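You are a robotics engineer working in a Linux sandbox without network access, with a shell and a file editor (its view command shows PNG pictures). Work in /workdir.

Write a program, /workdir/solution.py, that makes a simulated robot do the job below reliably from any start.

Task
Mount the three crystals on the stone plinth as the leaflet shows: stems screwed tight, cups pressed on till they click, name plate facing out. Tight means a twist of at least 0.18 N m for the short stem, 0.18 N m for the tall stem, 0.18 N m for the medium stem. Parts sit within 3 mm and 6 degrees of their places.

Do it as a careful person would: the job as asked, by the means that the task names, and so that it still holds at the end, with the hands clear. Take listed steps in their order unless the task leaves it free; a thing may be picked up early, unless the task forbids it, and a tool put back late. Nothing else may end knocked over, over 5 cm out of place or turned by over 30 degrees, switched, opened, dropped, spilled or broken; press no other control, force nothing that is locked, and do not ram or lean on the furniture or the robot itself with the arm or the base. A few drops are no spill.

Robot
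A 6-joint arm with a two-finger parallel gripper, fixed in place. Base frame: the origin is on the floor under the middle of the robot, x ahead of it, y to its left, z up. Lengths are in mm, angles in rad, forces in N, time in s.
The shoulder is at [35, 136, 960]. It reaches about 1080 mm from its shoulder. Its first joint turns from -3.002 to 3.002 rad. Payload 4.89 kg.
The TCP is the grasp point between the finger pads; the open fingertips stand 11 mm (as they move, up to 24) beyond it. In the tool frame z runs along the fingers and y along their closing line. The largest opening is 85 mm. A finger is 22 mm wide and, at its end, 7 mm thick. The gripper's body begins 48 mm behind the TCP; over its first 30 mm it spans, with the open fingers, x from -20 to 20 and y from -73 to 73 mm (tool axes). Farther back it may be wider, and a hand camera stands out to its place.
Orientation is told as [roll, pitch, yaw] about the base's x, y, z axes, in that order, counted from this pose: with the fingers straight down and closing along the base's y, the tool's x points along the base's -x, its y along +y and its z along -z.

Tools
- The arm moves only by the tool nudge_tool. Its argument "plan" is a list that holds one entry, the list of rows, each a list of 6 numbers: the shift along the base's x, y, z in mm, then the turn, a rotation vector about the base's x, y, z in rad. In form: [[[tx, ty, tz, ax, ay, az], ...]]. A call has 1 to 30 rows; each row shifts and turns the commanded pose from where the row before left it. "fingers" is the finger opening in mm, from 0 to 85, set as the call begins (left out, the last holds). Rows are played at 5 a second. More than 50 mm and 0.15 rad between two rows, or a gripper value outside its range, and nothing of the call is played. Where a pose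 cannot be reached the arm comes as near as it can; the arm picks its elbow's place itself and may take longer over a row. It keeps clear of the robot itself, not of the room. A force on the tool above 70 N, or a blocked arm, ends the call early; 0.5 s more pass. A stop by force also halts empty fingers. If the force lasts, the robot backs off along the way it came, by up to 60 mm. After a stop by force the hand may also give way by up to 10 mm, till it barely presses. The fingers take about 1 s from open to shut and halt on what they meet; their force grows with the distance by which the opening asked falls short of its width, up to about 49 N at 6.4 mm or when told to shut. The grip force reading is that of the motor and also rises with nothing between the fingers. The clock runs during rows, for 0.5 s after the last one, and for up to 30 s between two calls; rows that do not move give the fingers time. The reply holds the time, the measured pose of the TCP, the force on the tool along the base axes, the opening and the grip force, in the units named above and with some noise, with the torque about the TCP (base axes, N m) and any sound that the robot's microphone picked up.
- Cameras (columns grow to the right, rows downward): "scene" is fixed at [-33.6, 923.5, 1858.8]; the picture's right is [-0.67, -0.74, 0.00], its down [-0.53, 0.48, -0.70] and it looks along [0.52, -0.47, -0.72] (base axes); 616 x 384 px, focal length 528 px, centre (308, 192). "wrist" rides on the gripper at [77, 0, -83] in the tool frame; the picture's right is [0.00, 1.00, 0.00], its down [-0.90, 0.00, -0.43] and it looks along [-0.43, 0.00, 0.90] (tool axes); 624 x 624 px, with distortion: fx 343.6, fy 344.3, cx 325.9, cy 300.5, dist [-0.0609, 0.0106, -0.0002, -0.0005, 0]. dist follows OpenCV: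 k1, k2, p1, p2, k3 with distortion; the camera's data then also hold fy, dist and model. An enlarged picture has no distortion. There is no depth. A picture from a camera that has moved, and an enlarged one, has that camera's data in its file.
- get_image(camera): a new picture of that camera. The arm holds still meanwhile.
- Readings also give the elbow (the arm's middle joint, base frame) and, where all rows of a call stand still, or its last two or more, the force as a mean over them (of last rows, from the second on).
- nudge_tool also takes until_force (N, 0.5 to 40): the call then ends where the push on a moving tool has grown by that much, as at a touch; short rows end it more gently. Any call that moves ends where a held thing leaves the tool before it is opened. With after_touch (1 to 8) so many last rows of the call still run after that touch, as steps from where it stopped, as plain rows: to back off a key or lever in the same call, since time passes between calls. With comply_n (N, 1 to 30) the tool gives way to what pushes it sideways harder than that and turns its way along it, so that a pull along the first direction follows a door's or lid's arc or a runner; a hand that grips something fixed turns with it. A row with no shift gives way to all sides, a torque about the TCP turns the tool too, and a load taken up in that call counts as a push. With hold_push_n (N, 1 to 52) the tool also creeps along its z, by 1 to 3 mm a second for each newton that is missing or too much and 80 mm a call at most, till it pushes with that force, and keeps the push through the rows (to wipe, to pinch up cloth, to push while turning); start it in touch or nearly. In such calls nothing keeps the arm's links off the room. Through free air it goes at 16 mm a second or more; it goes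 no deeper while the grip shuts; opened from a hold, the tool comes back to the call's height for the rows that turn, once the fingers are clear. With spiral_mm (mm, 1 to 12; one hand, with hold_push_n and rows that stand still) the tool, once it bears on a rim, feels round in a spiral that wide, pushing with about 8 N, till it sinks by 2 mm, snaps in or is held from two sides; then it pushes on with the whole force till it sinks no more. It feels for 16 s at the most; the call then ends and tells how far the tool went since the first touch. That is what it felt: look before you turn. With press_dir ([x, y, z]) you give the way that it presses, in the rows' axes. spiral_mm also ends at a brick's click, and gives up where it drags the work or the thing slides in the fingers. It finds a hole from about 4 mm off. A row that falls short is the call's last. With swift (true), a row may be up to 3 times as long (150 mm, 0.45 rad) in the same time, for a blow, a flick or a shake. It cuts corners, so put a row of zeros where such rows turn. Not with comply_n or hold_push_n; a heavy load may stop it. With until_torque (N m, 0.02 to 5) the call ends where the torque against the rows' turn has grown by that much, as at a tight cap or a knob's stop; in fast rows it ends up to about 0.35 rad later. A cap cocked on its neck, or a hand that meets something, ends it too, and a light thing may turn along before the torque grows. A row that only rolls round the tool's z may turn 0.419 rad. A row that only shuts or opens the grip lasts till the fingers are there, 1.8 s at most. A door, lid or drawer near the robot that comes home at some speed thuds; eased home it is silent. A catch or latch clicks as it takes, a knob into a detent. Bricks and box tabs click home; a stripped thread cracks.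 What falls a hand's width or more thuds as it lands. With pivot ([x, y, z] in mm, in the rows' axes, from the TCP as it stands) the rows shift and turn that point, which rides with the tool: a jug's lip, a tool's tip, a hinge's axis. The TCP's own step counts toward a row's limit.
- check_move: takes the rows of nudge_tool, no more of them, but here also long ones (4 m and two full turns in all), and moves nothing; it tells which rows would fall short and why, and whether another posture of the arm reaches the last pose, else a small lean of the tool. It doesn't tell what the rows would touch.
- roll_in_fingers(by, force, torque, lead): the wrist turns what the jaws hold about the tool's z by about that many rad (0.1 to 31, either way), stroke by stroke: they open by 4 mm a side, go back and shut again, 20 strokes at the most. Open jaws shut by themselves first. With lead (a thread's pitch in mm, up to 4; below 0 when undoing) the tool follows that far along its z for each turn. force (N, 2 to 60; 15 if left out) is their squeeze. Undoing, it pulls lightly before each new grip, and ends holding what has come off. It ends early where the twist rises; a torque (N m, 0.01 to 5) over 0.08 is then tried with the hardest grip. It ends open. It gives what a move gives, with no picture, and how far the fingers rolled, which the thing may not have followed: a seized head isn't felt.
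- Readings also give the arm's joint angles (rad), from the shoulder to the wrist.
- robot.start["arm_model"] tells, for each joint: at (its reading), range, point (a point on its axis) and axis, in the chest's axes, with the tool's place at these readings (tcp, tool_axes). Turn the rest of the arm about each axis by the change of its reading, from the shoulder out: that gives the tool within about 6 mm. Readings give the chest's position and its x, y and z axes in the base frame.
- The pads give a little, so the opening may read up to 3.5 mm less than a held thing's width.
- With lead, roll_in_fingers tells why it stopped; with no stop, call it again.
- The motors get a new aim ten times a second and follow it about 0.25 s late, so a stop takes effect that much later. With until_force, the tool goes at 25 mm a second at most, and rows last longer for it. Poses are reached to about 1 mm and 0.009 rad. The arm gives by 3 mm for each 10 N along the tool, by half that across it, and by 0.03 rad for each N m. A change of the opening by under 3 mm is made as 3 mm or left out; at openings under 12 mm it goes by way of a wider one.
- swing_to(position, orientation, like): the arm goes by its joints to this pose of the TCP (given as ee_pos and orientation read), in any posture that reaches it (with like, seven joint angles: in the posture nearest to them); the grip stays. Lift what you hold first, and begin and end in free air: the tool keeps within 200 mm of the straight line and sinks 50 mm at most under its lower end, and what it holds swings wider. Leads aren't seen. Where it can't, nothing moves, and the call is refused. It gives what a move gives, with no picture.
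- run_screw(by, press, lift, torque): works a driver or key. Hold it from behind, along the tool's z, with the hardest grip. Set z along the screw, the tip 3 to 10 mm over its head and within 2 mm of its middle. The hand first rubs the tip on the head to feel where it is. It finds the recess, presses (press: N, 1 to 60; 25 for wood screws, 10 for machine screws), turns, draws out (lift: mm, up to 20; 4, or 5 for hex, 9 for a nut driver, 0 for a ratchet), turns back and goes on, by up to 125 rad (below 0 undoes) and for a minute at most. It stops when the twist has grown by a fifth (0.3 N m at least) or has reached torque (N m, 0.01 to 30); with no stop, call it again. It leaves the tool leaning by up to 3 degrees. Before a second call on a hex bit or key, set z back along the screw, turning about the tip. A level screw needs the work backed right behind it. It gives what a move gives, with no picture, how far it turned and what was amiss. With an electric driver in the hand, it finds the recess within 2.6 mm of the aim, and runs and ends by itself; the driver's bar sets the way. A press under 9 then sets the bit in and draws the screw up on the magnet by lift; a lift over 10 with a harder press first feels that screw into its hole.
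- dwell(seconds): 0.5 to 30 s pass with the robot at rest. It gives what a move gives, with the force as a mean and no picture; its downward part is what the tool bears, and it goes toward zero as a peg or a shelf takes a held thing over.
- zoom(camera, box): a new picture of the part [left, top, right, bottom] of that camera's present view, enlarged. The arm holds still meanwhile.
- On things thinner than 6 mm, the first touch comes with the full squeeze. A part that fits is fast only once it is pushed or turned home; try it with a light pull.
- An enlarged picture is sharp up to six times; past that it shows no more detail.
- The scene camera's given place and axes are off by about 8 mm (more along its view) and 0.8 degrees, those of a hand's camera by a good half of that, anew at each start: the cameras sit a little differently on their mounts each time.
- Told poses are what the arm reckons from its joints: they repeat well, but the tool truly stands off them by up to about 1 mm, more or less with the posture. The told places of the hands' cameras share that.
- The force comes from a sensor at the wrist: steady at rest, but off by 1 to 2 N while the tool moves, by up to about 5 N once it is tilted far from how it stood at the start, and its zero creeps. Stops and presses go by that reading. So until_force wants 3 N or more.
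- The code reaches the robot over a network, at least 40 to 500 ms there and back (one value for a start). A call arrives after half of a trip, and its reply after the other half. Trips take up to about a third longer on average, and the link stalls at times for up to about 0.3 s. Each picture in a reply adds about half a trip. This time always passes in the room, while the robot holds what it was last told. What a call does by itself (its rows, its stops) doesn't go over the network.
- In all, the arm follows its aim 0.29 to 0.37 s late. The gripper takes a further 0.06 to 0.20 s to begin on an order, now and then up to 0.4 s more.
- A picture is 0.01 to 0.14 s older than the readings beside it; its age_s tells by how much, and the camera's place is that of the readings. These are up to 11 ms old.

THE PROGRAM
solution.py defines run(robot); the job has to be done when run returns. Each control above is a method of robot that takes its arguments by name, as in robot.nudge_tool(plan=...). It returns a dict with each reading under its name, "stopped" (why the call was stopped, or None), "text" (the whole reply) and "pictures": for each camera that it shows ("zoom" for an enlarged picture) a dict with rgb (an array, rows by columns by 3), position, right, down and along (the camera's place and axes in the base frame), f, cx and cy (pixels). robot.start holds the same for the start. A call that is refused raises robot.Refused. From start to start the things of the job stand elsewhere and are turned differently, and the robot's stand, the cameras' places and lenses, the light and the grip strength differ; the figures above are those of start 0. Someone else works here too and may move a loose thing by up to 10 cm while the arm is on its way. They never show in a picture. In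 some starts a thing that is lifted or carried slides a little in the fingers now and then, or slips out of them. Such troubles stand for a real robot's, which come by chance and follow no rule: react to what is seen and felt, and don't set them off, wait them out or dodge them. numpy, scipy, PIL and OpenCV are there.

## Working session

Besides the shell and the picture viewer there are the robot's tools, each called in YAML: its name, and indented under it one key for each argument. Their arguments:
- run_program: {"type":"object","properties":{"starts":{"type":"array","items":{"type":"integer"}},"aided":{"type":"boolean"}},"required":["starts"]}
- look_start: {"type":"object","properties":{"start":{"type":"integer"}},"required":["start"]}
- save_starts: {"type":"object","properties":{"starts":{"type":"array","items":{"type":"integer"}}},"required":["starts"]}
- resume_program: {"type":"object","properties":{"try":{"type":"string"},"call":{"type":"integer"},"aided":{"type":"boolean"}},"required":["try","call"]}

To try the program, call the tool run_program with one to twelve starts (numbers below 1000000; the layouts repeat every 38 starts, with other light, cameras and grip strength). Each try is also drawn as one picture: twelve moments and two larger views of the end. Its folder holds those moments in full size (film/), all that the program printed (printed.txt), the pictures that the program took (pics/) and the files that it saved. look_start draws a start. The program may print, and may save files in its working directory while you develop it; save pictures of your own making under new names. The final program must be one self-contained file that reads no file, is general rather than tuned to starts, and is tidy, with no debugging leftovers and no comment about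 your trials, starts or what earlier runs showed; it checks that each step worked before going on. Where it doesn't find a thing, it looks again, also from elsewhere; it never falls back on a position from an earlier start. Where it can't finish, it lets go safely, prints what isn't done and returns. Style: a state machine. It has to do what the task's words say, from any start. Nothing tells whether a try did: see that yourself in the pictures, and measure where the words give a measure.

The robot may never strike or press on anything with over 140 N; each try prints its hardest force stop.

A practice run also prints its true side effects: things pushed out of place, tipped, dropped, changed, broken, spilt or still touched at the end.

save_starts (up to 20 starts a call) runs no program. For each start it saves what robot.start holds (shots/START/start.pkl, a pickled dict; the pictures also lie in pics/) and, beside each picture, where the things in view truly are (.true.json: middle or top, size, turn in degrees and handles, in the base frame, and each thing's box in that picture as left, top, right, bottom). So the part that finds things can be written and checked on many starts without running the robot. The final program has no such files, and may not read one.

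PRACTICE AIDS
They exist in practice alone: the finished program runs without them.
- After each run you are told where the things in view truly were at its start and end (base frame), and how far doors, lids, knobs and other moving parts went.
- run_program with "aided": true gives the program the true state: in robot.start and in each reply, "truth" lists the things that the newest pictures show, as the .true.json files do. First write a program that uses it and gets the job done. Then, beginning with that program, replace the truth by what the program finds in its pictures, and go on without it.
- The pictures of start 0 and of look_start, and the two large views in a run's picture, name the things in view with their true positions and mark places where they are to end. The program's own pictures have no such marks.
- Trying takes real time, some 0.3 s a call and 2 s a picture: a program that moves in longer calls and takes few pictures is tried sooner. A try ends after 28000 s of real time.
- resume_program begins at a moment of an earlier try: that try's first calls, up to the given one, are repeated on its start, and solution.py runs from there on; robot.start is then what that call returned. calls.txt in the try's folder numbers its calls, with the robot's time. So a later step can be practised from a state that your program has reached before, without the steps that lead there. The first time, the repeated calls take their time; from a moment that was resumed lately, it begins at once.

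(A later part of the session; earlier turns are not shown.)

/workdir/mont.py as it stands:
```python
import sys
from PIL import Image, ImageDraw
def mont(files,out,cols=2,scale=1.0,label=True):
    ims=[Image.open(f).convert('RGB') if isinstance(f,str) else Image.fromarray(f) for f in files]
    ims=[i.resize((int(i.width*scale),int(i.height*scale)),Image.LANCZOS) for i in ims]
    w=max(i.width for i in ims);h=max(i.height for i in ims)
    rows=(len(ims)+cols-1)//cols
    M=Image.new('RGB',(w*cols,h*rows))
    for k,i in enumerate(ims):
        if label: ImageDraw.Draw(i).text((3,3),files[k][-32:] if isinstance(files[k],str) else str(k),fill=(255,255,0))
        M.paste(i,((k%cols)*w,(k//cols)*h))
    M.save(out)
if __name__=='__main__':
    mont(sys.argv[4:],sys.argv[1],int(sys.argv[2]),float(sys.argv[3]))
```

```bash
cd /workdir && cat src/g* src/h*
```

```text
# ---------------------------------------------------------------- choosing grips

APPROACH = 45.0  # the last stretch to a grip and the first one away from it run along the fingers
RELEASE = 10.0  # how much wider than a thing the fingers open to let go of it
HOVER = 22.0  # how far above its place a held thing pauses

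# Where the pads may bear on a round thing: heights from and to, width, first spin and spin step about its axis.
WAISTS = {
    "short stem": [(27, 38, 25, 0, 15), (0, 14, 29, 0, 15)],
    "tall stem": [(82, 93, 25, 0, 15), (0, 14, 29, 0, 15), (22, 76, 14, 0, 15)],
    "medium stem": [(52, 63, 25, 0, 15), (0, 14, 29, 0, 15), (22, 46, 14, 0, 15)],
    "claw cup": [(10, 22, 43, 0, 60), (31, 35, 55, 30, 60), (0, 9, 16, 0, 15)],
    "deep cup": [(10, 32, 32, 0, 15), (0, 9, 16, 0, 15)],
    "wide cup": [(10, 21, 44, 0, 15), (0, 9, 16, 0, 15)],
    "rose quartz ball": [(19, 29, 48, 0, 15)],
    "amethyst point": [(0, 58, 22.5, 0, 60), (0, 58, 25, 30, 60)],
    "selenite tower": [(1, 30, 38, 0, 15), (33, 47, 30.5, 0, 15)],
}

Grip = collections.namedtuple("Grip", "hand width slant merit")  # hand: the tool's pose in the thing's frame
Purpose = collections.namedtuple("Purpose", "goals most_slant slant_cost final")  # goals: grip -> (merit, pose) pairs
Move = collections.namedtuple("Move", "merit name grip opening goal final")


def waist_grips(name, low, high, width):
    """Grips across a waist with the fingers in the thing's x-z plane."""
    tip, pads = fingertip(width), hand_balls(width + 4.8)
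    generator = np.arange(low + 0.5, high)[:, None] * Z
    balance = SHAPES[name].patch[:, 2].mean()
    heights = np.linspace(low + 7, high - 7, round((high - low) / 11)) if high - low > 20 else [(low + high) / 2]
    for height, slant, depth, aside in itertools.product(heights, np.radians(np.arange(-135, 136, 7.5)),
                                                         (3, 6, 9, 13), (-4, 0, 4) if high > 9 else (-8, 0, 8)):
        R = turn(slant * Y) @ FINGERS_DOWN
        hand = Pose(height * Z - R @ [aside, 0, tip - depth], R)
        x, _, z = hand.local(generator).T
        contact = np.sum((np.abs(x) < 10.5) & (z < tip - 1) & (z > tip - 37))
        if contact >= min(6, high - low) and np.min(distances_to(name, Pose(), hand.at(pads[:, :3])) - pads[:, 3]) > -0.2:
            yield Grip(hand, width, abs(slant), 0.5 * min(contact, 14) + 2.2 * np.sqrt(depth) - 0.3 * abs(aside)
                       - 0.06 * abs(height - balance))


@functools.cache
def spins(first, step):
    return np.array([turn(angle * Z) for angle in np.radians(np.arange(first, 360, step))])


def end_grips(name):
    """Grips from end to end, for a thing that lies with its side against something."""
    length = 34.0 if name == "claw cup" else SHAPES[name].height
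    R = np.column_stack([Y, Z, X])
    return [Grip(Pose(length / 2 * Z - (fingertip(length) - depth) * X, R), length, np.pi / 2, depth / 2)
            for depth in (5, 9) if length < 80 and name != "rose quartz ball"]


@functools.cache
def grips_on(name):
    """Pairs of a grip and the turns about the thing's axis that make more grips of it."""
    if name in WAISTS:
        kinds = [(waist_grips(name, low, high, width), first, step) for low, high, width, first, step in WAISTS[name]]
        return [(grip._replace(merit=grip.merit - first / 15), spins(first, step))
                for grips, first, step in kinds + [(end_grips(name), 0, 15)] for grip in grips]
    width, tip_heights = (44, (-2,)) if name == "step plate" else (3, (12, 15, 19))
    grips = []
    for slant, x, height in itertools.product(np.radians(np.arange(-30, 31, 7.5)), range(-36, 37, 12), tip_heights):
        R = turn(slant * Y) @ FINGERS_DOWN
        grips.append((Grip(Pose([x, 0, height] - fingertip(width) * R[:, 2], R), width, abs(slant),
                           12 - abs(x) * width / 200 - 0.05 * abs(x) - 0.4 * (height - tip_heights[0])), spins(0, 180)))
    return grips


class Planner:
    """Chooses how to take a thing and where to put it: at its seat, or first somewhere handier."""

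    def __init__(self, arm, scene):
        self.arm, self.scene = arm, scene
        self.tried = collections.defaultdict(list)  # tool poses already used, so that a grip that failed is varied

    def opening_for(self, tool, width, others, everything):
        """(room, opening) with which the fingers best get round a thing, or None."""
        arm = self.arm
        if arm.room(others, tool, width + 3.6, spare=0.8, enough=1) < 0:
            return None
        if arm.kinematics.easy_joints(tool.shifted(25 * Z), 0.5) is None:
            return None
        options = [(min(arm.room(others, tool, width + 2 * play, spare=0.8, enough=4), play - 1.2), width + 2 * play)
                   for play in (8, 5, 3, 1.8) if width + 2 * play <= 85]
        for room, opening in sorted(options, reverse=True):
            if room > 0 and all(arm.room(everything, tool.shifted(-back * tool.axis), opening, spare=0.6, enough=1) > 0
                                for back in (4, 10, 18, 30, APPROACH)):
                return room, opening
        return None

    def delivery(self, name, grip, spin, purpose, obstacles):
        """The best (merit, goal) for a thing in this grip, taken with the wrist at spin; or None."""
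        arm = self.arm
        options = []
        for merit, goal in purpose.goals(grip):
            q = arm.kinematics.easy_joints(goal @ grip.hand, 0.8)
            if q is not None:
                options.append((merit - 0.25 * q[5] ** 2 - 0.4 * abs(q[5] + spin), goal))
        best = None
        for merit, goal in sorted(options, key=lambda option: -option[0]):
            if best and merit < best[0]:
                break
            tool = (goal @ grip.hand).shifted(3.5 * Z)
            poses = [tool, tool.shifted(-APPROACH * tool.axis), tool.shifted(2 * HOVER * Z)]
            if purpose.final and name in STEMS:
                poses += [tool.turned(turn(a * Z), goal.p) for a in (-0.6, -0.3, 0.3, 0.6)]
            room = 8.0
            for pose in poses:
                if room > 0:
                    room = arm.room(obstacles, pose, min(grip.width + RELEASE, 85), spare=0.6, enough=room)
            if room > 0 and (best is None or merit + 1.5 * (room - 8) > best[0]):
                best = merit + 1.5 * (room - 8), goal
        return best

    def ranked_grips(self, name, pose, purpose):
        """(highest merit to hope for, merit, grip) for the grips that come from above, the best first."""
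        options = []
        for grip, turns in grips_on(name):
            if grip.slant <= purpose.most_slant:
                ups = pose.R[2] @ turns
                balls = moved_balls(grip.hand, hand_balls(grip.width + 3.6))
                lowest = np.min(ups @ balls[:, :3].T - balls[:, 3], axis=1) + pose.p[2] - self.scene.bench.level
                tilts = np.arccos(np.clip(-ups @ grip.hand.axis, -1, 1))
                merits = grip.merit - purpose.slant_cost(grip.slant) - 5 * tilts ** 2
                options += [(merits[k] + 5 * np.sqrt(min(lowest[k], 4)), merits[k], grip, turns, k)
                            for k in np.flatnonzero((tilts < 1.105) & (lowest > 0))]
        for hope, merit, grip, turns, k in sorted(options, key=lambda option: -option[0]):
            yield hope, merit, grip._replace(hand=Pose(R=turns[k]) @ grip.hand)

    def best(self, name, purpose, ignore=()):
        """The best move for a purpose, or None."""
        pose = self.scene.poses[name]
        everything, others = self.scene.obstacles(ignore), self.scene.obstacles((name, *ignore))
        best, delivered, hopeless = None, 0, collections.Counter()
        for hope, merit, grip in self.ranked_grips(name, pose, purpose):
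            if best and (hope < best.merit + 1 or delivered > 30):
                break
            tool = pose @ grip.hand
            kind = grip.width, *np.round(grip.hand.R[2], 2), round(grip.hand.p[2] / 8)
            fingers = hopeless[kind] < 3 and self.opening_for(tool, grip.width, others, everything)
            if not fingers:
                continue
            spin = self.arm.wrist(tool)[2]
            merit += 5 * np.sqrt(fingers[0]) - 0.25 * spin ** 2 - 4 * sum(
                np.linalg.norm(tool.at(60 * np.eye(3)) - old.at(60 * np.eye(3))) < 25 for old in self.tried[name])
            if best and merit < best.merit:
                continue
            found = self.delivery(name, grip, spin, purpose, others)
            delivered += bool(found)
            hopeless[kind] += not found and name in WAISTS
            if found and (best is None or merit + found[0] > best.merit):
                best = Move(merit + found[0], name, grip, fingers[1], found[1], purpose.final)
        return best

    def free_spots(self, name, shun):
        """(merit, point) for a few bare places on the bench, well away from its edge and easy to reach."""
        scene, bench = self.scene, self.scene.bench
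        points = grid(bench.frame, *(np.arange(a, b, 18.0) for a, b in zip(bench.low, bench.high))).reshape(-1, 3)
        stretch = np.linalg.norm((points - self.arm.kinematics.base)[:, :2], axis=1)
        way = sum(np.linalg.norm(points - pose.p, axis=1) for pose in (scene.poses[name], scene.seats(name)[0]))
        merits = -0.012 * way - 0.06 * np.maximum(stretch - 790, 0) + 0.06 * np.minimum(bench.inset(points), 170)
        free = scene.free_round(points, name) - SHAPES[name].radius
        merits += 0.25 * np.minimum(free, 40) + 0.05 * np.minimum(scene.free_round(points, name, (60, 100)), 120)
        fit_for_use = (bench.inset(points) > 60) & (stretch < 880) & (free > 12)
        if shun is not None:
            fit_for_use &= np.linalg.norm(points - shun, axis=1) > 170
        chosen = []
        for k in np.argsort(-merits):
            if len(chosen) < 8 and fit_for_use[k] and all(np.linalg.norm(points[k] - points[j]) > 55 for j in chosen):
                chosen.append(k)
        return [(merits[k] - merits[chosen[0]], points[k]) for k in chosen]

    def to_mount(self, name):
        seats = [(0, seat) for seat in self.scene.seats(name)]
        return Purpose(lambda grip: seats, 0.45 if name in STEMS + CUPS else 0.6, lambda slant: 25 * slant, True)

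    def to_stand(self, name, shun=None):
        places = [(merit, level_pose(point, k * np.pi / 6)) for merit, point in self.free_spots(name, shun)
                  for k in range(12)]
        return Purpose(lambda grip: places, 1.1, lambda slant: 5 * slant ** 2, False)

    def to_lay(self, name, shun=None):
        """Lying on its side, at places from which it can be stood up next."""
        shape, scene = SHAPES[name], self.scene
        lying = min(resting_attitudes(shape, [0], False), key=lambda attitude: abs(attitude.axis[2]))
        options = [(merit - 4 * abs(swing), level_pose(point, yaw_of(-point) - yaw_of(lying.axis) + swing) @ lying)
                   for merit, point in self.free_spots(name, shun) for swing in (0, -0.5, 0.5, -1.0, 1.0)]
        grips = self.ranked_grips(name, lying.shifted(scene.bench.level * Z), self.to_stand(name))
        grips = list(itertools.islice(grips, 0, 60, 3))
        others, spine = scene.obstacles((name,)), np.outer(np.linspace(0, shape.height, 4), Z)
        places = list(itertools.islice((
            (merit, place) for merit, place in sorted(options, key=lambda option: -option[0])
            if scene.free_round(place.at(spine), name).min() > shape.radius + 14
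            and all(any(self.opening_for((place @ grip.hand).shifted(by * place.axis * [1, 1, 0]), grip.width, others, others)
                        for _, _, grip in grips) for by in (-6, 6))), 12))
        rolls = [level_pose((0, 0, 0), k * np.pi / 12) for k in range(24)]

        def goals(grip):
            roll = min(rolls, key=lambda other: (lying @ other @ grip.hand).axis[2])
            return [(merit, place @ roll) for merit, place in places]

        return Purpose(goals, np.pi, lambda slant: 5 * (slant - np.pi / 2) ** 2, False)

    def purposes(self, name, mount, shun):
        """What may be done with a thing, the most useful first."""
        if mount:
            yield self.to_mount(name)
        if name in WAISTS:
            yield self.to_stand(name, shun)
            yield self.to_lay(name, shun)

    def plan(self, name, due=True, ignore=(), shun=None):
        """The next move for a thing that is due to be mounted, or else only to be put handier; or None."""
        mount = due and (is_upright(self.scene.poses[name]) or name not in WAISTS)
        return next(filter(None, (self.best(name, purpose, ignore) for purpose in self.purposes(name, mount, shun))), None)

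    def in_place(self, name):
        """A move that only takes hold of a stem or cup where it stands, to fasten it; or None."""
        here = [(0, self.scene.poses[name])]
        return self.best(name, self.to_mount(name)._replace(goals=lambda grip: here))

    def amend(self, move, mount):
        """The move for the held thing as it now sits in the fingers, or None."""
        arm = self.arm
        grip = move.grip._replace(hand=arm.in_hand.inverse(), width=round(arm.gap))
        for purpose in self.purposes(move.name, mount, None):
            found = self.delivery(move.name, grip, arm.wrist()[2], purpose, self.scene.obstacles((move.name,)))
            if found:
                return move._replace(grip=grip, goal=found[1], final=purpose.final)
        return None

    def shut_in_later(self, name):
        """Whether a thing could not be taken any more once the parts before it are mounted."""
        before = itertools.takewhile(lambda other: other != name, SEATS)
        with self.scene.supposing({other: self.scene.seats(other)[0] for other in before}):
            return self.plan(name) is None

    def blocker(self, name):
        """A loose part that is in the way of taking a thing and can itself be moved, or None."""
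        scene = self.scene
        point = scene.poses[name].at(SHAPES[name].middle)
        near = sorted(WAISTS.keys() & scene.poses.keys() - {name, *scene.mounted},
                      key=lambda other: distances_to(other, scene.poses[other], point[None])[0])[:4]
        for count in range(1, len(near) + 1):
            if self.plan(name, ignore=near[:count]):
                return next((other for other in near[count - 1::-1] if self.plan(other, False, shun=point)), None)
        return None


# ---------------------------------------------------------------- handling the parts

# How far above its seat a part first meets what takes it.
ENTRY = {"step plate": 15.0, "name plate": 8.0, "rose quartz ball": 8.0, "amethyst point": 18.0, "selenite tower": 7.0}
ENTRY |= dict.fromkeys(STEMS, 10.0) | dict.fromkeys(CUPS, PIN_LENGTH)
LEAD, STROKE = 1.25, 2.1  # the studs' pitch, and how far the hand turns a stem in one go
FIRM = 50.0  # more than any push fit needs
TIGHT = 0.32  # N m: the 0.18 asked for, with a margin for the sensor's noise


def clicked(heard):
    return "snap" in heard or "click" in heard


def centred(name, in_hand):
    """A thing's pose in the tool frame once the fingers have squared it and pushed it to their middle."""
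    pinch = in_hand.local(15 * Z)
    if name in WAISTS and abs(in_hand.axis[1]) > 0.7:
        about, swing = in_hand.at(SHAPES[name].middle), turn_onto(in_hand.axis, in_hand.axis * Y)
    elif name in WAISTS:
        about, swing = in_hand.at(pinch * Z), turn_onto(in_hand.axis, in_hand.axis * [1, 0, 1])
    else:
        about, swing = in_hand.at(pinch * [1, 0, 1]), turn_onto(in_hand.R[:, 1], in_hand.R[:, 1] * Y)
    return in_hand.turned(swing, about).shifted(-about * Y)


class Fitter:
    """Takes things, sets them down and fits them."""

    def __init__(self, arm, scene):
        self.arm, self.scene = arm, scene
        self.pictured = None  # the held thing's pose in the tool frame, as the camera shows it
        self.clarity = 0.0  # its likeness when the fingers had just shut

    def take(self, move):
        """Goes to a thing, sees that it is still there and shuts the fingers on it."""
        arm, name = self.arm, move.name
        shape, pose = SHAPES[name], self.scene.poses[name]
        tool = pose @ move.grip.hand
        ready = tool.shifted(-APPROACH * tool.axis)
        arm.travel(ready, move.opening)
        view = arm.close_up(pose.at(shape.middle), shape.size + 20)
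        view.screens = self.scene.screens(name)
        seen = fit(shape, pose, [view], LEVEL)
        shift = np.linalg.norm(seen.at(shape.middle) - pose.at(shape.middle))
        print("LAST LOOK", name, round(shift, 1), round(likeness(shape, seen, [view], least=0.3), 2), dev_err(name, pose))  # DEV
        if shift > 3 or likeness(shape, seen, [view], least=0.3) < POSSIBLE:
            raise Trouble(f"the {name} is no longer where it was")
        arm.settle(ready)
        arm.straight(tool, stride=5.0, until_force=9.0)
        if (tool.p - arm.tool.p) @ tool.axis > 2.5:
            arm.straight(ready)
            raise Trouble(f"the fingers met something on their way to the {name}")
        arm.fingers(0)
        arm.fingers(0)
        if not -4.5 < arm.gap - move.grip.width < 3.5 or arm.gap < 0.8:
            self.let_go(max(move.opening, arm.gap + 4))
            raise Trouble(f"the fingers did not close on the {name}")
        arm.held, arm.in_hand, arm.heard = name, centred(name, arm.tool.inverse() @ pose), ""
        self.clarity, self.pictured = self.picture_hold(arm.in_hand)
        if self.clarity > SURE and apart(shape, self.pictured, arm.in_hand) > 3:
            arm.in_hand = centred(name, self.pictured)

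    def picture_hold(self, guess):
        """Likeness and pose in the tool frame of the held thing, which may have slid or swung from the guess."""
        arm = self.arm
        shape, pose = SHAPES[arm.held], arm.tool @ guess
        views = [arm.close_up(pose.at(shape.middle), shape.size + 15)]
        pinch, closing = arm.tool.at(15 * Z), arm.tool.R[:, 1]
        down = unit(closing[2] * closing - Z)
        swings = (0,) if isinstance(shape, Ball) else np.array([0, -1, 1, -2, 2]) * min(0.2, 8 / shape.size)
        found = []
        for drop, swing in itertools.product((0, 5, 10, -5), swings):
            start = pose.turned(turn(swing * closing), pinch).shifted(drop * down)
            seen = fit(shape, start, views, (3, 1, 5, 0, 0.15 * (len(swings) > 1), 0), axes=arm.tool.R)
            found.append((likeness(shape, seen, views, 0.5, 0.3), seen))
        score, seen = max(found, key=lambda entry: entry[0] - 0.03 * min(apart(shape, entry[1], pose), 3))
        d = arm.tool.inverse() @ seen  # DEV
        print("HOLD", arm.held, round(score, 2), (d.p - guess.p).round(1), turn_vector(d.R @ guess.R.T)[1].round(3), "held:", dev_err(arm.held, arm.tool @ arm.in_hand), "seen:", dev_err(arm.held, seen))  # DEV
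        return score, arm.tool.inverse() @ seen

    def check_hold(self):
        """Follows the held thing if it has slid in the fingers; tells how far that was."""
        arm = self.arm
        score, seen = self.picture_hold(self.pictured)
        if score < 0.55 * self.clarity:
            raise Trouble(f"the {arm.held} has shifted in the fingers")
        slid = apart(SHAPES[arm.held], seen, self.pictured)
        if slid > 1.0:
            arm.in_hand = centred(arm.held, seen @ self.pictured.inverse() @ arm.in_hand)
            self.pictured = seen
        return slid

    def lift(self):
        arm = self.arm
        rest = arm.aim
        if arm.straight(rest.shifted(24 * Z), stride=5.0, until_force=16.0):
            arm.straight(rest)
            name = arm.held
            self.let_go(arm.gap + 6)
            raise Trouble(f"the {name} is held down")

    def let_go(self, opening):
        """Opens the fingers and draws them off what they held."""
        arm = self.arm
        if arm.held:
            self.scene.place(arm.held, arm.tool @ arm.in_hand)
        arm.held = None
        arm.fingers(opening)
        arm.straight(arm.aim.shifted(-APPROACH * arm.aim.axis), stride=9.0)

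    def hover(self, goal, height):
        """Brings the held thing exactly above the goal, from nearby."""
        arm = self.arm
        over = (goal @ arm.in_hand.inverse()).shifted(height * Z)
        arm.straight(over, stride=5.0, swing=0.05, rest=1)
        arm.settle(over, arm.in_hand.p)

    def above(self, goal):
        return (self.arm.tool @ self.arm.in_hand).p[2] - goal.p[2]

    def lower(self, goal, force=4.0):
        """Lowers the held thing till it bears on something; tells how far above the goal that is."""
        arm = self.arm
        arm.straight(arm.aim.shifted(-(self.above(goal) + 6) * Z), stride=1.5, until_force=force)
        print("LOWERED", arm.held, round(self.above(goal), 1))  # DEV
        return self.above(goal)

    def feel_in(self, push):
        """Feels round for the way in and pushes the held thing down it."""
        self.arm.play([], 10, hold_push_n=push, spiral_mm=3.5, press_dir=[0, 0, -1])

    def insert(self, goal):
        """Lowers the held part onto or into what takes it."""
        name = self.arm.held
        self.hover(goal, ENTRY[name] + 5)
        left = self.lower(goal, 6.0 if name == "step plate" else 4.0)
        if left < -3.5:
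            raise Trouble(f"nothing took the {name}")
        inside = 7.5 if name in STEMS else 3.5 if name in CUPS else min(ENTRY[name] / 2, 4.5)
        if left > inside and name != "rose quartz ball":
            self.feel_in(8.0)
            print("FELT", name, round(self.above(goal), 1))  # DEV
            if self.above(goal) > inside:
                raise Trouble(f"the {name} did not go in")

    def push_home(self, most):
        """Pushes down in small steps, and eases off again. Tells whether it clicked or the force rose to most."""
        arm = self.arm
        top, loose, home = arm.tool.p[2], arm.force[2], False
        for _ in range(16):
            home = clicked(arm.heard) or arm.force[2] - loose > most
            print("PUSH", round(top - arm.tool.p[2], 1), round(arm.force[2] - loose, 1), arm.heard)  # DEV
            if home or top - arm.tool.p[2] > 5:
                break
            arm.play([arm.aim.shifted(-1.5 * Z)], rest=2)
        arm.play([arm.aim.shifted((arm.tool.p - arm.aim.p) * Z)])
        return home

    def press(self):
        """Presses the held cup onto its pin: in the grip, or if it slides there, with the fingertips."""
        arm, name = self.arm, self.arm.held
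        home = self.push_home(FIRM)
        self.let_go(arm.gap + 16)
        cup = Pose(self.scene.seats(name)[0].p, turn_onto(self.scene.poses[name].axis, Z) @ self.scene.poses[name].R)
        self.scene.place(name, cup)
        home = home and not globals().get("DEV_TIPS")  # DEV
        if home:
            return True
        shape, R = SHAPES[name], arm.aim.R
        gap, height = (0.0, CUP_FLOOR) if shape.radius >= 20 else (2 * shape.radius - 9.5, shape.height)
        lowest = np.array([np.clip(-140 * R[2, 0], -7, 7), 0, fingertip(gap)])
        over = Pose(cup.at((shape.height + 20) * Z) - R @ lowest, R)
        arm.travel(over, gap)
        arm.straight(over.shifted((height - shape.height - 26) * Z), stride=2.0, until_force=5.0)
        home = abs(cup.local(arm.tool.at(lowest))[2] - height - 2) < 4 and self.push_home(FIRM)
        arm.straight(over, stride=9.0)
        return home

    def free_swing(self, centre, sense):
        """How far the hand can turn one way round the stem that it holds."""
        arm = self.arm
        obstacles = self.scene.obstacles((arm.held,))
        for angle in np.arange(0.1, STROKE + 0.35, 0.1):
            pose = arm.aim.turned(turn(sense * angle * Z), centre)
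            if min(arm.room(obstacles, pose.shifted(-sunk * Z), arm.gap + RELEASE, spare=0.4) for sunk in (0, 5)) < 0:
                break
        return angle - 0.1

    def twist(self, centre):
        """The torque on the hand about an upright axis, in N m."""
        arm = self.arm
        return (arm.moment + np.cross(arm.tool.p - centre, arm.force) / 1000)[2]

    def tighten(self, centre, slack):
        """With the hardest grip, turns on in small steps. Tells whether the twist rose to tight."""
        arm = self.arm
        arm.fingers(0)
        for _ in range(14):
            arm.play([arm.aim.turned(turn(-0.015 * Z), centre)], rest=2)
            if self.twist(centre) - slack >= TIGHT:
                print("TIGHT", round(self.twist(centre) - slack, 2))  # DEV
                return True
        return False

    def screw(self):
        """Turns the held stem down its stud, stroke by stroke, and lets go. Tells whether it came tight."""
        arm = self.arm
        name, home, width, stem = arm.held, arm.aim, arm.gap, arm.tool @ arm.in_hand
        ahead = self.free_swing(stem.p, -1) - 0.2
        behind = min(self.free_swing(stem.p, 1), STROKE - ahead)
        if ahead + behind < 0.3:
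            raise Trouble(f"there is no room to turn the {name}")
        seat = self.scene.seats(name)[0]
        travel = np.clip(self.above(seat), 0, 5)
        self.scene.place(name, seat)
        arm.held = None
        first, turned, drift, slack, tight = 0.0, 0.0, np.zeros(3), self.twist(stem.p), False

        def at(angle, total):
            return home.turned(turn(-angle * Z), stem.p).shifted(drift - min(LEAD * total / (2 * np.pi), travel) * Z)

        while turned <= 50 and not tight:
            loose = arm.force
            arm.fingers(width - 2)
            closing = arm.tool.R[:, 1] * [1, 1, 0]
            drift += 0.1 * np.clip((arm.force - loose) @ closing, -8, 8) * closing
            angles = np.linspace(first, ahead, int(abs(ahead - first) / 0.075) + 2)[1:]
            stopped = arm.play([at(a, turned + a - first) for a in angles], until_torque=0.09)
            last = -turn_vector(arm.tool.R @ home.R.T)[2]
            turned += max(last - first, 0.2)
            tight = bool(stopped or self.twist(stem.p) - slack > 0.12) and self.tighten(stem.p + drift, slack)
            arm.fingers(width + RELEASE)
            first, last = 0.0 if tight or turned > 50 else -behind, -turn_vector(arm.aim.R @ home.R.T)[2]
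            arm.play([at(a, turned) for a in np.linspace(last, first, int(abs(last - first) / 0.28) + 2)[1:]], 2, swift=True)
            slack = self.twist(stem.p)
        print("SCREWED", name, tight, round(turned, 1), round(ahead, 1), round(behind, 1), drift.round(1))  # DEV
        self.let_go(width + RELEASE)
        return tight
```

```bash
cd /workdir && cat src/i*; cat build.py dev/state.py dev/ed.py sm.sh seg.sh
```

```text
# ---------------------------------------------------------------- the job

class Job:
    """The state machine. Each state is a method that does one step, checks it and returns the next state."""

    PATIENCE = 12  # setbacks and extra moves allowed for one part

    def __init__(self, robot):
        self.scene = Scene()
        self.arm = Arm(robot, self.scene)
        self.surveyor = Surveyor(self.arm, self.scene)
        self.planner = Planner(self.arm, self.scene)
        self.fitter = Fitter(self.arm, self.scene)
        self.rest_pose = self.arm.tool
        self.surveyed = False
        self.errands = []  # (part, place to keep it away from) for parts to be moved before their turn
        self.fastened = set()  # stems that came tight and cups that clicked
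        self.name = self.move = self.trouble = None
        self.setbacks = self.misses = 0

    def work(self):
        state = self.survey
        state = dev_first(self, state)  # DEV
        while state:
            try:
                dev_state(self, state)  # DEV
                state = state()
            except Trouble as trouble:
                print(f"Setback: {trouble}.")
                self.trouble = trouble
                self.setbacks += 1
                state = self.recover if self.setbacks <= self.PATIENCE else self.give_up

    @property
    def twist(self):
        """Makes each new look after a setback come from elsewhere."""
        return (0.0, 0.6, -0.6)[self.setbacks % 3]

    def survey(self):
        self.surveyor.overview(self.twist / 2)
        self.surveyor.measure_plinth()
        self.surveyed = True
        return self.search

    def search(self):
        self.surveyor.search(getattr(self.trouble, "near", None), self.twist)
        self.errands = [(name, None) for name in WAISTS if name in self.scene.poses and name != self.scene.due
                        and name not in self.scene.mounted and self.planner.shut_in_later(name)]
        return self.locate

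    def locate(self):
        if not self.scene.due:
            return self.review
        self.name = self.errands[0][0] if self.errands else self.scene.due
        if self.errands and self.name not in self.scene.poses:
            self.errands.pop(0)
            return self.locate
        self.scene.place(self.name, self.surveyor.inspect(self.name, self.twist))
        return self.plan_errand if self.errands else self.decide

    def plan_errand(self):
        self.move = self.planner.plan(self.name, False, shun=self.errands[0][1])
        if not self.move:
            self.errands.pop(0)
        return self.grasp if self.move else self.locate

    def seated(self, name):
        aside, up, angle = self.scene.misfit(name, self.scene.poses[name])
        print("MISFIT", name, round(aside, 1), round(up, 1), round(angle, 3))  # DEV
        return np.hypot(aside, up) < 2.8 and angle < 0.1

    def started(self, name):
        """Whether a stem or cup is on its stud or pin, from which it must not be pulled."""
        aside, up, angle = self.scene.misfit(name, self.scene.poses[name])
        return name in STEMS + CUPS and aside < 3.5 and up < 7.5 and angle < 0.15

    def decide(self):
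        """Ticks the due part off if it is seen to be mounted; otherwise plans its next move."""
        scene, name = self.scene, self.name
        if not self.seated(name) and scene.misfit(name, scene.poses[name])[0] < 15:
            scene.move_plinth(self.surveyor.inspect("plinth", self.twist))
        if self.seated(name) and (name in self.fastened or name not in STEMS + CUPS):
            print(f"Mounted: {name}.")
            scene.mounted.append(name)
            self.setbacks = 0
            return self.locate
        self.fastened.discard(name)
        self.move = self.planner.in_place(name) if self.started(name) else self.planner.plan(name)
        return self.grasp if self.move else self.make_room

    def make_room(self):
        blocker = self.planner.blocker(self.name)
        if not blocker:
            raise Lost(f"there is no way to take the {self.name}", self.scene.poses[self.name].p)
        self.errands.append((blocker, self.scene.poses[self.name].p))
        raise Trouble(f"the {blocker} is in the way of the {self.name}")

    def grasp(self):
        move, self.misses = self.move, 0
        print("MOVE", move.name, move.final, "w", move.grip.width, "slant", round(np.degrees(move.grip.slant)), "open", move.opening, "merit", round(move.merit, 1), move.goal.p.round(0), round(move.goal.axis[2], 2))  # DEV
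        self.planner.tried[move.name].append(self.scene.poses[move.name] @ move.grip.hand)
        self.fitter.take(move)
        if move.final and self.started(move.name):
            return self.fasten
        self.fitter.lift()
        return self.carry

    def carry(self):
        """Takes the held part to above its goal, and changes the goal if the part has slid in the fingers."""
        arm, name = self.arm, self.name
        for _ in range(3):
            slid = apart(SHAPES[name], arm.in_hand, self.move.grip.hand.inverse())
            if slid > 3:
                self.move = self.planner.amend(self.move, self.move.final and (slid < 6 or name not in STEMS + CUPS))
                if not self.move:
                    return self.put_back
            height = (ENTRY[name] if self.move.final else 0) + HOVER
            arm.travel((self.move.goal @ arm.in_hand.inverse()).shifted(height * Z))
            if self.fitter.check_hold() < 3:
                return self.check_plinth if self.move.final else self.set_down
        raise Trouble(f"the {name} keeps sliding")

    def set_down(self):
        goal = self.move.goal
        self.fitter.hover(goal, 10.0)
        left = self.fitter.lower(goal.shifted(-4 * Z)) - 4
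        if left > 4 and self.fitter.check_hold() < 3:
            self.scene.mark(goal.p + left * Z)
            raise Trouble(f"something is under the {self.name}")
        self.fitter.let_go(self.arm.gap + RELEASE + 3)
        if self.errands:
            self.errands.pop(0)
        else:
            self.setbacks += 1
        return self.locate if self.setbacks <= self.PATIENCE else self.give_up

    def put_back(self):
        """Returns the held part to where it was taken from."""
        arm, place = self.arm, self.scene.poses[self.arm.held]
        arm.travel((place @ arm.in_hand.inverse()).shifted(HOVER * Z))
        self.fitter.lower(place)
        self.fitter.let_go(arm.gap + 6)
        raise Trouble(f"the {self.name} had to be put back")

    def check_plinth(self):
        """Sees that the plinth is where it was; after a miss, or if it is not, measures it again."""
        old = self.scene.poses["plinth"]
        if self.misses == 0 and self.surveyor.plinth_in_place():
            return self.insert
        self.surveyor.remeasure_plinth(self.twist)
        self.move = self.move._replace(goal=self.scene.poses["plinth"] @ old.inverse() @ self.move.goal)
        if apart(SHAPES["plinth"], old, self.scene.poses["plinth"]) > 3:
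            self.move = self.planner.amend(self.move, True)
            return self.carry if self.move else self.put_back
        self.arm.travel((self.move.goal @ self.arm.in_hand.inverse()).shifted((ENTRY[self.name] + HOVER) * Z))
        self.fitter.check_hold()
        return self.insert

    def insert(self):
        self.fitter.insert(self.move.goal)
        return self.fasten if self.name in STEMS + CUPS else self.release

    def fasten(self):
        if not (self.fitter.screw() if self.name in STEMS else self.fitter.press()):
            raise Trouble(f"the {self.name} is not fast yet")
        self.fastened.add(self.name)
        return self.locate

    def release(self):
        self.fitter.let_go(self.arm.gap + RELEASE)
        self.scene.place(self.name, self.move.goal)
        self.setbacks += 1
        return self.locate if self.setbacks <= self.PATIENCE + 1 else self.give_up

    def review(self):
        """Looks once more at the crystals, which only rest in their cups."""
        for name in CRYSTALS:
            self.scene.mounted.remove(name)
            self.scene.place(name, self.surveyor.inspect(name, self.twist))
            if not self.seated(name):
                raise Trouble(f"the {name} has shifted")
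            self.scene.mounted.append(name)
        return self.withdraw

    def recover(self):
        arm = self.arm
        arm.back_off()
        if not self.surveyed:
            return self.survey
        if not arm.held:
            return self.search if isinstance(self.trouble, Lost) else self.locate
        self.misses += 1
        if self.misses > 2 and self.name not in WAISTS or self.misses > 4 or not self.move:
            return self.put_back
        self.move = self.planner.amend(self.move, self.move.final and (self.misses < 2 or self.name not in WAISTS))
        return self.carry if self.move else self.put_back

    def give_up(self):
        """Puts down what is held: where it came from or, failing that, on whatever is below it."""
        with contextlib.suppress(Trouble):
            self.arm.back_off()
            if self.arm.held:
                self.put_back()
        with contextlib.suppress(Trouble):
            if self.arm.held:
                self.fitter.lower(self.scene.bench.frame)
                self.fitter.let_go(self.arm.gap + RELEASE)
        return self.withdraw

    def withdraw(self):
        with contextlib.suppress(Trouble):
            self.arm.travel(self.rest_pose)
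        undone = [name for name in SEATS if name not in self.scene.mounted]
        print(f"Not done: {', '.join(undone)}." if undone else "The crystal stand is complete.")


def run(robot):
    robot = Spy(robot)  # DEV
    Job(robot).work()
"""build.py dev | final | resume RUN CALL [hook.py]"""
import glob,sys,pickle,os
os.chdir('/workdir')
src=''.join(open(f).read() for f in sorted(glob.glob('src/[a-z]_*.py')))
if sys.argv[1]=='final': src=''.join(l for l in src.splitlines(True) if not l.rstrip().endswith('# DEV'))
else:
    src+=open('dev/logger.py').read()+open('dev/state.py').read()
    if sys.argv[1]=='resume':
        L=[l for l in open(sys.argv[2]+'/states.txt') if l.startswith("{'n': %s,"%sys.argv[3])]
        s=pickle.load(open('shots/0/start.pkl','rb'))
        src+='STATE='+L[0]+'START0='+repr({k:s[k] for k in ('arm_model','chest position','ee_pos','orientation','finger_gap','contact_force','moment','joint angles')})+'\n'; print(L[0][:50])
        for f in sys.argv[4:]: src+=open(f).read()
open('solution.py','w').write(src); compile(src,'solution.py','exec')
# dev: keep / restore the job for resume_program
_N0=[0]
_P=lambda p:p and (p.p.round(3).tolist(),p.R.round(6).tolist())
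def dev_state(J,state):
    n=_n[0]+_N0[0]; print('== %s %s (call %d, cpu %.0f, real %.0f)'%(state.__name__,J.name,n,_time.process_time(),_time.time()-_t0))
    if not J.surveyed: return
    sc,arm=J.scene,J.arm; b=sc.bench; m=J.move
    S=dict(n=n,state=state.__name__,poses={k:_P(p) for k,p in sc.poses.items()},clutter=sc.clutter.round(0).astype(int).tolist(),bench=(_P(b.frame),b.low.tolist(),b.high.tolist()),offset=_P(arm.optics.offset),tint=arm.optics.tint.tolist(),held=arm.held,in_hand=_P(arm.in_hand),aim=_P(arm.aim),
        kin={k:np.asarray(v).tolist() for k,v in vars(arm.kinematics).items()},lens={k:float(arm.lens[k]) for k in ('f','cx','cy')},mounted=list(sc.mounted),fastened=list(J.fastened),name=J.name,rest=_P(J.rest_pose),
        move=m and (m.name,_P(m.grip.hand),float(m.grip.width),float(m.grip.slant),float(m.opening),_P(m.goal),m.final),pictured=_P(J.fitter.pictured),clarity=J.fitter.clarity,errands=[(a,None if c is None else list(map(float,c))) for a,c in J.errands],setbacks=J.setbacks,
        near=None if getattr(J.trouble,'near',None) is None else J.trouble.near.tolist())
    open('states.txt','a').write(repr(S)+'\n')
def dev_restore(J,S):
    sc,arm=J.scene,J.arm; Q=lambda v:v and Pose(v[0],Rotation.from_matrix(v[1]).as_matrix())
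    sc.poses={n:Q(v) for n,v in S['poses'].items()}; sc.clutter=np.reshape(S['clutter'],(-1,7)).astype(float); sc.bench=Bench(Q(S['bench'][0]),*S['bench'][1:]); sc.mounted=S['mounted']
    arm.kinematics.__dict__={k:np.array(v) for k,v in S['kin'].items()}; arm.lens=dict(S['lens'],rgb=np.zeros((624,624,3))); arm.optics.offset=Q(S['offset']); arm.optics.tint=np.array(S['tint'])
    arm.held=S['held']; arm.in_hand=Q(S['in_hand']); arm.aim=Q(S['aim']); J.fastened=set(S['fastened']); J.name=S['name']; J.rest_pose=Q(S['rest']); J.surveyed=True; m=S['move']
    J.move=m and Move(0,m[0],Grip(Q(m[1]),m[2],m[3],0),m[4],Q(m[5]),m[6]); J.fitter.pictured=Q(S['pictured']); J.fitter.clarity=S['clarity']; J.errands=[(a,c and np.array(c)) for a,c in S['errands']]; J.setbacks=S['setbacks']
    if S['near']: J.trouble=Lost('',np.array(S['near']))
def dev_first(J,state):
    if 'STATE' not in globals(): return state
    _N0[0]=STATE['n']; dev_restore(J,STATE); J.arm.robot.gap=J.arm.gap
    return globals().get('dev_hook',lambda J,s:s)(J,getattr(J,STATE['state']))
def dev_err(n,p):
    t=TRUTH.get({'plinth':'stone plinth'}.get(n,n))
    return t and 'err%s tilt %d/%d'%(_f(p.at(t['size'][2]/2*Z)-t['centre']),round(np.degrees(angle_between(p.axis,Z))),t['tilt'])+(' yaw%+.1f'%np.degrees(wrapped(yaw_of(p.R[:,0])-np.radians(t['yaw']))) if 'pl' in n else '') or ''
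def sub(f,a,b):
    import glob
    f=glob.glob('/workdir/src/'+f+'_*.py')[0] if len(f)==1 else f
    s=open(f).read(); assert s.count(a)==1,(f,s.count(a),a[:70]); open(f,'w').write(s.replace(a,b))
def between(f,a,z,b):
    """replace from a up to (not including) z; z=None: to the end"""
    import glob
    f=glob.glob('/workdir/src/'+f+'_*.py')[0] if len(f)==1 else f
    s=open(f).read(); assert s.count(a)==1,(f,s.count(a),a[:70]); i=s.index(a); j=s.index(z,i+1) if z else len(s); open(f,'w').write(s[:i]+b+s[j:])
# sm.sh RUNPREFIX : one-line summaries
for d in /workdir/runs/$1*; do echo "--- $(basename $d): $(grep -c '^Mounted' $d/log.txt) mounted; $(grep '^== ' $d/log.txt | tail -1); $(tail -1 $d/log.txt | cut -c1-100)"; grep -n '^Setback' $d/log.txt | cut -c1-150 | head -${2:-8}; tail -3 $d/printed.txt | cut -c1-200; done
# seg.sh RUN from_regex nlines [occurrence]
f=$(ls -d /workdir/runs/$1)/log.txt; n=$(grep -n "$2" $f | sed -n "${4:-1}p" | cut -d: -f1); sed -n "$((n-${5:-0})),$((n+$3))p" $f | sed 's/<[a-z_<]*//; s/until_/u/; s/fingers=\([0-9.]*\)/f\1/; s/stopped in row/stop/; s/ t[0-9]* / /' | cut -c1-${W:-190}
```

```bash
cd /workdir && cat dev/logger.py dev/off.py dev/o7.py dev/o8.py; ls dev runs | tr '\n' ' '; df -h . | tail -1
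```

```text
# ======== development logging (not part of the final program)
import time as _time, pickle as _pickle, builtins as _b, os as _os
_log = open('log.txt', 'w'); _rec = []; TRUTH = {}; _n = [0]; _t0 = _time.time()
def print(*a, **k): _b.print(*a, file=_log, flush=True)
def _f(v, d=1): return '[' + ','.join('%.*f' % (d, x) for x in v) + ']'
_KNOWN = ('time_s', 'ee_pos', 'orientation', 'contact_force', 'moment', 'finger_gap', 'finger_force', 'joint angles', 'elbow', 'chest position', 'chest axes', 'mean force', "joints allow a turn about the tool's z of")
class Spy:
    def __init__(s, robot):
        s._r = robot; s.start = dict(globals().get('START0', {}), **robot.start); s.Refused = robot.Refused
        if 'START0' in globals(): s.start['pictures'] = {'wrist': {}}
        for t in robot.start.get('truth') or []: TRUTH[t['name']] = t
    def __getattr__(s, name):
        def f(**kw):
            import sys
            r = getattr(s._r, name)(**kw); _n[0] += 1
            for t in r.get('truth') or []: TRUTH[t['name']] = t
            fr = sys._getframe(1); who = []
            while fr and len(who) < 3:
                if fr.f_code.co_name not in ('call', 'play', 'picture', 'close_up', 'look_past', 'straight', 'run', 'work', '<module>', '<genexpr>', '_run_code', '_run_module_as_main'): who.append(fr.f_code.co_name)
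                fr = fr.f_back
            who = '<'.join(who)
            if 'ee_pos' in r:
                s.gap = r['finger_gap']
                extra = [l.split('; the commanded')[0].replace('the force on the tool changed by as much as was asked', 'touch') for l in r['text'].split('\n') if l.split(':')[0] not in _KNOWN]
                opts = ' '.join('%s=%s' % (k, round(v, 2) if isinstance(v, float) else v) for k, v in kw.items() if k not in ('plan', 'press_dir'))
                print('#%d t%.0f %s %s %s|' % (_n[0] + _N0[0], r['time_s'], who, len(kw['plan'][0]) if 'plan' in kw else name, opts), _f(r['ee_pos']), _f(r['orientation'], 3), 'F' + _f(r.get('mean force') or r['contact_force']), 'M' + _f(r['moment'], 2), 'g%.1f/%.0f' % (r['finger_gap'], r['finger_force']), '; '.join(extra))
            elif name == 'zoom':
                p = dict(r['pictures']['zoom']); del p['rgb']
                _rec.append(dict(n=_n[0] + _N0[0], who=who, gap=s.__dict__.get('gap', 85), truth=dict(TRUTH), **p))
                print('#%d pic%d %s' % (_n[0] + _N0[0], len(_rec) - 1, who))
                _pickle.dump(_rec, open('pics.pkl', 'wb'))
            return r
        return f
"""offline harness: exec src, load a run's pictures"""
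import glob,pickle,sys,time,os
sys.path.insert(0,'/workdir')
SRC=''.join(open(f).read() for f in sorted(glob.glob('/workdir/src/[a-z]_*.py')))
open('/tmp/allsrc_%d.py'%os.getpid(),'w').write(SRC)
exec(compile(SRC,'/tmp/allsrc_%d.py'%os.getpid(),'exec'))
TRUTH={}; _f=lambda v,d=1:'['+','.join('%.*f'%(d,x) for x in v)+']'
exec(open('/workdir/dev/state.py').read())
from PIL import Image
from mont import mont
np.set_printoptions(precision=2,suppress=True,linewidth=160)
cv2.setNumThreads(1)
class FakeRobot:
    class Refused(Exception): pass
    def __init__(s,start): s.start=pickle.load(open(f'/workdir/shots/{start%38}/start.pkl','rb'))
class Data:
    def __init__(s,d):
        s.d=d; s.rec=pickle.load(open(d+'/pics.pkl','rb')); s.files=sorted(glob.glob(d+'/pics/*zoom.png'),key=lambda f:int(os.path.basename(f).split('_')[0]))
        s.start=int(d.split('start')[-1]); s.scene=Scene(); s.arm=Arm(FakeRobot(s.start),s.scene); s.sv=Surveyor(s.arm,s.scene)
    def view(s,k):
        v=View.of(dict(s.rec[k],rgb=np.array(Image.open(s.files[k]).convert('RGB'))),s.arm.optics,min(85,s.rec[k]['gap'])); v.file=s.files[k]; v.k=k; return v
    def idx(s,who):
        out=[]
        for k,r in enumerate(s.rec):
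            if who in r['who']: out.append(k)
            elif out: break
        return out
    def views(s,who): return [s.view(k) for k in s.idx(who)]
    def basic(s):
        f=s.arm.robot.start['pictures']['scene']; w=f['position']+f['along']*(740-f['position'][2])/f['along'][2]
        s.sv.wide=s.views('overview'); s.sv.read_overview(750*heading(yaw_of(w))); s.near=s.views('measure_plinth'); s.sv.read_plinth(s.near)
        s.truth=s.rec[s.idx('fly_over')[-1]]['truth']
        return s
def true_flat(t): return level_pose([*t['centre'][:2],t['foot_top_z'][0]],np.radians(t['yaw']))
def draw(v,items,crop=None,size=400):
    im=np.array(Image.open(v.file).convert('RGB')); k=1; o=np.zeros(2)
    if crop is not None:
        c=v.project(crop[0]); r=crop[1]/v.grain(crop[0]); k=size/(2*r); o=c-r
        im=cv2.warpAffine(im,np.array([[k,0,-k*o[0]],[0,k,-k*o[1]]]),(size,size),flags=cv2.INTER_CUBIC)
    for name,pose in items:
        sh=SHAPES[name]; e=sh.outline(pose.local(v.camera.p))
        for (u,w),wt in zip((v.project(pose.at(e[:,:3]))-o)*k,e[:,6]):
            if abs(u)<3000 and abs(w)<3000: cv2.circle(im,(int(u*8),int(w*8)),7,(0,255,0) if wt>0.5 else (0,200,255),-1,cv2.LINE_AA,3)
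    return im
def ortho(v,frame,hx,hy,z,res=0.25):
    im=np.array(Image.open(v.file).convert('RGB'))
    pts=grid(frame,np.arange(-hx,hx,res),np.arange(-hy,hy,res))+z*Z
    im=np.ascontiguousarray(sample(im,v.project(pts)).transpose(1,0,2)[::-1])
    for x in np.arange(-(hx//10)*10,hx,10):
        for y in np.arange(-(hy//10)*10,hy,10): cv2.circle(im,(int((x+hx)/res),int((hy-y)/res)-1),2 if x%50==0 and y%50==0 else 1,(0,255,255) if x%50==0 and y%50==0 else (0,0,255),-1)
    return im
def load_scene(st):
    d=pickle.load(open(f'/workdir/scenes/{st}.pkl','rb')); sc=Scene(); sc.poses={n:Pose(*v) for n,v in d['poses'].items()}; sc.clutter=d['clutter']; b=d['bench']; sc.bench=Bench(Pose(b[0],b[1]),b[2],b[3])
    for n,p in sc.poses.items():
        if n in WAISTS and (p.axis[2]>0.98 or 'ball' in n): p=sc.poses[n]=p.turned(turn_onto(p.axis,Z),p.at(SHAPES[n].middle)); p.p[2]=sc.bench.level+sc.ground(p.p)
    return sc,Arm(FakeRobot(int(st)),sc)
def load_job(run,call,k=0):
    S=[eval(l) for l in open(f'/workdir/runs/{run}/states.txt') if l.startswith("{'n': %s,"%call)][k]
    J=Job(FakeRobot(int(run.split('start')[-1]))); dev_restore(J,S); J.arm.tool=J.arm.aim; J.arm.joints=J.arm.kinematics.joints(J.arm.aim); return J
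def why(J,pose,gap,load=None,spare=0.2,ignore=()):
    arm,sc=J.arm,J.scene; b=arm.bodies(pose,gap,load,spare)
    if b is None: return 'unreachable %s'%arm.kinematics.joints(pose)
    G={n:[(p,SHAPES[n].solids)] for n,p in sc.poses.items() if n!=arm.held and n not in ignore}; G['bench']=[(sc.bench.frame,sc.bench.solids())]
    if len(sc.clutter): G['clutter']=[(sc.bench.frame,sc.clutter)]
    return sorted((round(float(Obstacles(g).gap(x)),1),n,k) for n,g in G.items() for k,x in zip(('fingers','hand','arm','load'),b))[:2]
exec(open('/workdir/dev/off.py').read())
def dbg(run,call,gap,state):
    J=load_job(run,call,state[1]); J.arm.gap=gap; arm=J.arm
    def travel(goal,opening=None):
        print(run,'from',arm.aim.p,arm.wrist(),'to',goal.p,arm.wrist(goal)); w=arm.wrist()
        for g in {gap,opening or gap}:
            print(' gap',g,'up',[(h,why(J,arm._within_reach(arm.aim.p+h*Z,w),g,arm.load())[0]) for h in (0,20,40,80,160)])
            print(' down',[(h,why(J,arm._within_reach(goal.p+h*Z,arm.wrist(goal)),g,arm.load())[0]) for h in (0,20,40,80,160)])
        raise Trouble('x')
    arm.travel=travel
    try: getattr(J,state[0])()
    except Trouble as e: print(e)
exec(open('/workdir/dev/off.py').read())
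ims=[]
for d in sorted(glob.glob('runs/021_*'))+['runs/013_start%d'%s for s in (10,11,30,36,37,21)]:
    D=Data(d).basic(); b=D.scene.bench
    pts=grid(b.frame,np.arange(b.high[0]+120,b.high[0]-880,-4.),np.arange(b.low[1]+560,b.low[1]-160,-4.))
    acc=np.zeros(pts.shape); n=np.zeros(pts.shape[:2])
    for v in D.sv.wide: s=v.sees(pts); acc+=sample(v.rgb,v.project(pts))*s[...,None]; n+=s
    im=np.uint8(acc/np.maximum(n,1)[...,None]); im[(np.abs(b.inset(pts))<2)&((np.indices(n.shape).sum(0)%4)<1)]=(0,255,0)
    cv2.putText(im,d[-2:],(2,12),0,0.45,(255,255,0)); ims.append(im); print(d[-2:],(b.high-b.low).round(),end=' ')
Image.fromarray(np.vstack([np.hstack(ims[:7]),np.hstack(ims[7:14])])).save('/tmp/a.png')
dev: base.py c1.py c2.py e1.py e2.py e3.py e3lib.py e4.py e5.py e6.py ed.py logger.py m3.py meas.py meas2.py o1.py o2.py o3.py o4.py o5.py o6.py o7.py o8.py off.py p1.py p2.py spread.py state.py  runs: 003_start0 004_start0 005_start0 006_start0 007_start0 008_start0 009_start0 010_start0 011_start12 011_start13 012_start13 013_start0 013_start10 013_start11 013_start12 013_start14 013_start19 013_start20 013_start21 013_start30 013_start36 013_start37 013_start8 014_start20 015_start20 016_start20 017_start20 018_start13 018_start14 018_start20 018_start8 019_start20 020_start0 020_start12 020_start13 020_start14 020_start19 020_start20 020_start21 020_start8 021_start0 021_start12 021_start13 021_start14 021_start19 021_start20 021_start21 021_start8 /dev/vda        252G  3.6G   78G   5% /
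```

```bash
cd /workdir && ls runs/021_start20 runs/021_start20/film | tr '\n' ' '; ./sm.sh 021 4
```

```text
runs/021_start20: calls.txt film film.png log.txt pics pics.pkl printed.txt solution.py states.txt  runs/021_start20/film: 00_0s.png 01_42s.png 02_119s.png 03_178s.png 04_282s.png 05_404s.png 06_630s.png 07_876s.png 08_1080s.png 09_1269s.png 10_1565s.png 11_1768s.png --- 021_start0: 9 mounted; == withdraw selenite tower (call 721, cpu 154, real 1609); Not done: selenite tower, name plate.
956:Setback: there is no clear way.
971:Setback: there is no clear way.
1045:Setback: there is no clear way.
1048:Setback: there is no clear way.
--- 021_start12: 9 mounted; == withdraw selenite tower (call 890, cpu 215, real 1944); Not done: selenite tower, name plate.
135:Setback: the short stem left the fingers.
402:Setback: the tall stem left the fingers.
868:Setback: the deep cup left the fingers.
1111:Setback: there is no clear way.
--- 021_start13: 10 mounted; == withdraw name plate (call 756, cpu 210, real 1614); Not done: name plate.
168:Setback: the short stem left the fingers.
1020:Setback: there is no way to take the name plate.
1089:Setback: there is no way to take the name plate.
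1170:Setback: a pose is out of reach.
--- 021_start14: 10 mounted; == withdraw name plate (call 985, cpu 136, real 1854); Not done: name plate.
711:Setback: a pose is out of reach.
1071:Setback: the selenite tower is no longer where it was.
1089:Setback: the selenite tower is no longer where it was.
1153:Setback: there is no way to take the name plate.
--- 021_start19: 0 mounted; == withdraw step plate (call 581, cpu 215, real 1066); Not done: step plate, short stem, tall stem, medium stem, claw cup, deep cup, wide cup, rose quartz 
104:Setback: the step plate left the fingers.
177:Setback: there is no way to take the step plate.
248:Setback: there is no way to take the step plate.
319:Setback: there is no way to take the step plate.
--- 021_start20: 10 mounted; == withdraw name plate (call 1036, cpu 139, real 1809); Not done: name plate.
795:Setback: there is no clear way.
1018:Setback: the name plate had to be put back.
1030:Setback: the name plate is not where it was.
1084:Setback: the name plate is nowhere to be seen.
--- 021_start21: 2 mounted; == withdraw tall stem (call 299, cpu 129, real 854); Not done: tall stem, medium stem, claw cup, deep cup, wide cup, rose quartz ball, amethyst point, se
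197:Setback: the short stem is no longer where it was.
207:Setback: the short stem is not where it was.
423:Setback: there is no clear way.
427:Setback: there is no clear way.
--- 021_start8: 9 mounted; == withdraw selenite tower (call 705, cpu 105, real 1593); Not done: selenite tower, name plate.
988:Setback: the selenite tower has shifted in the fingers.
994:Setback: the selenite tower has shifted in the fingers.
1000:Setback: the selenite tower has shifted in the fingers.
1006:Setback: the selenite tower has shifted in the fingers.
```

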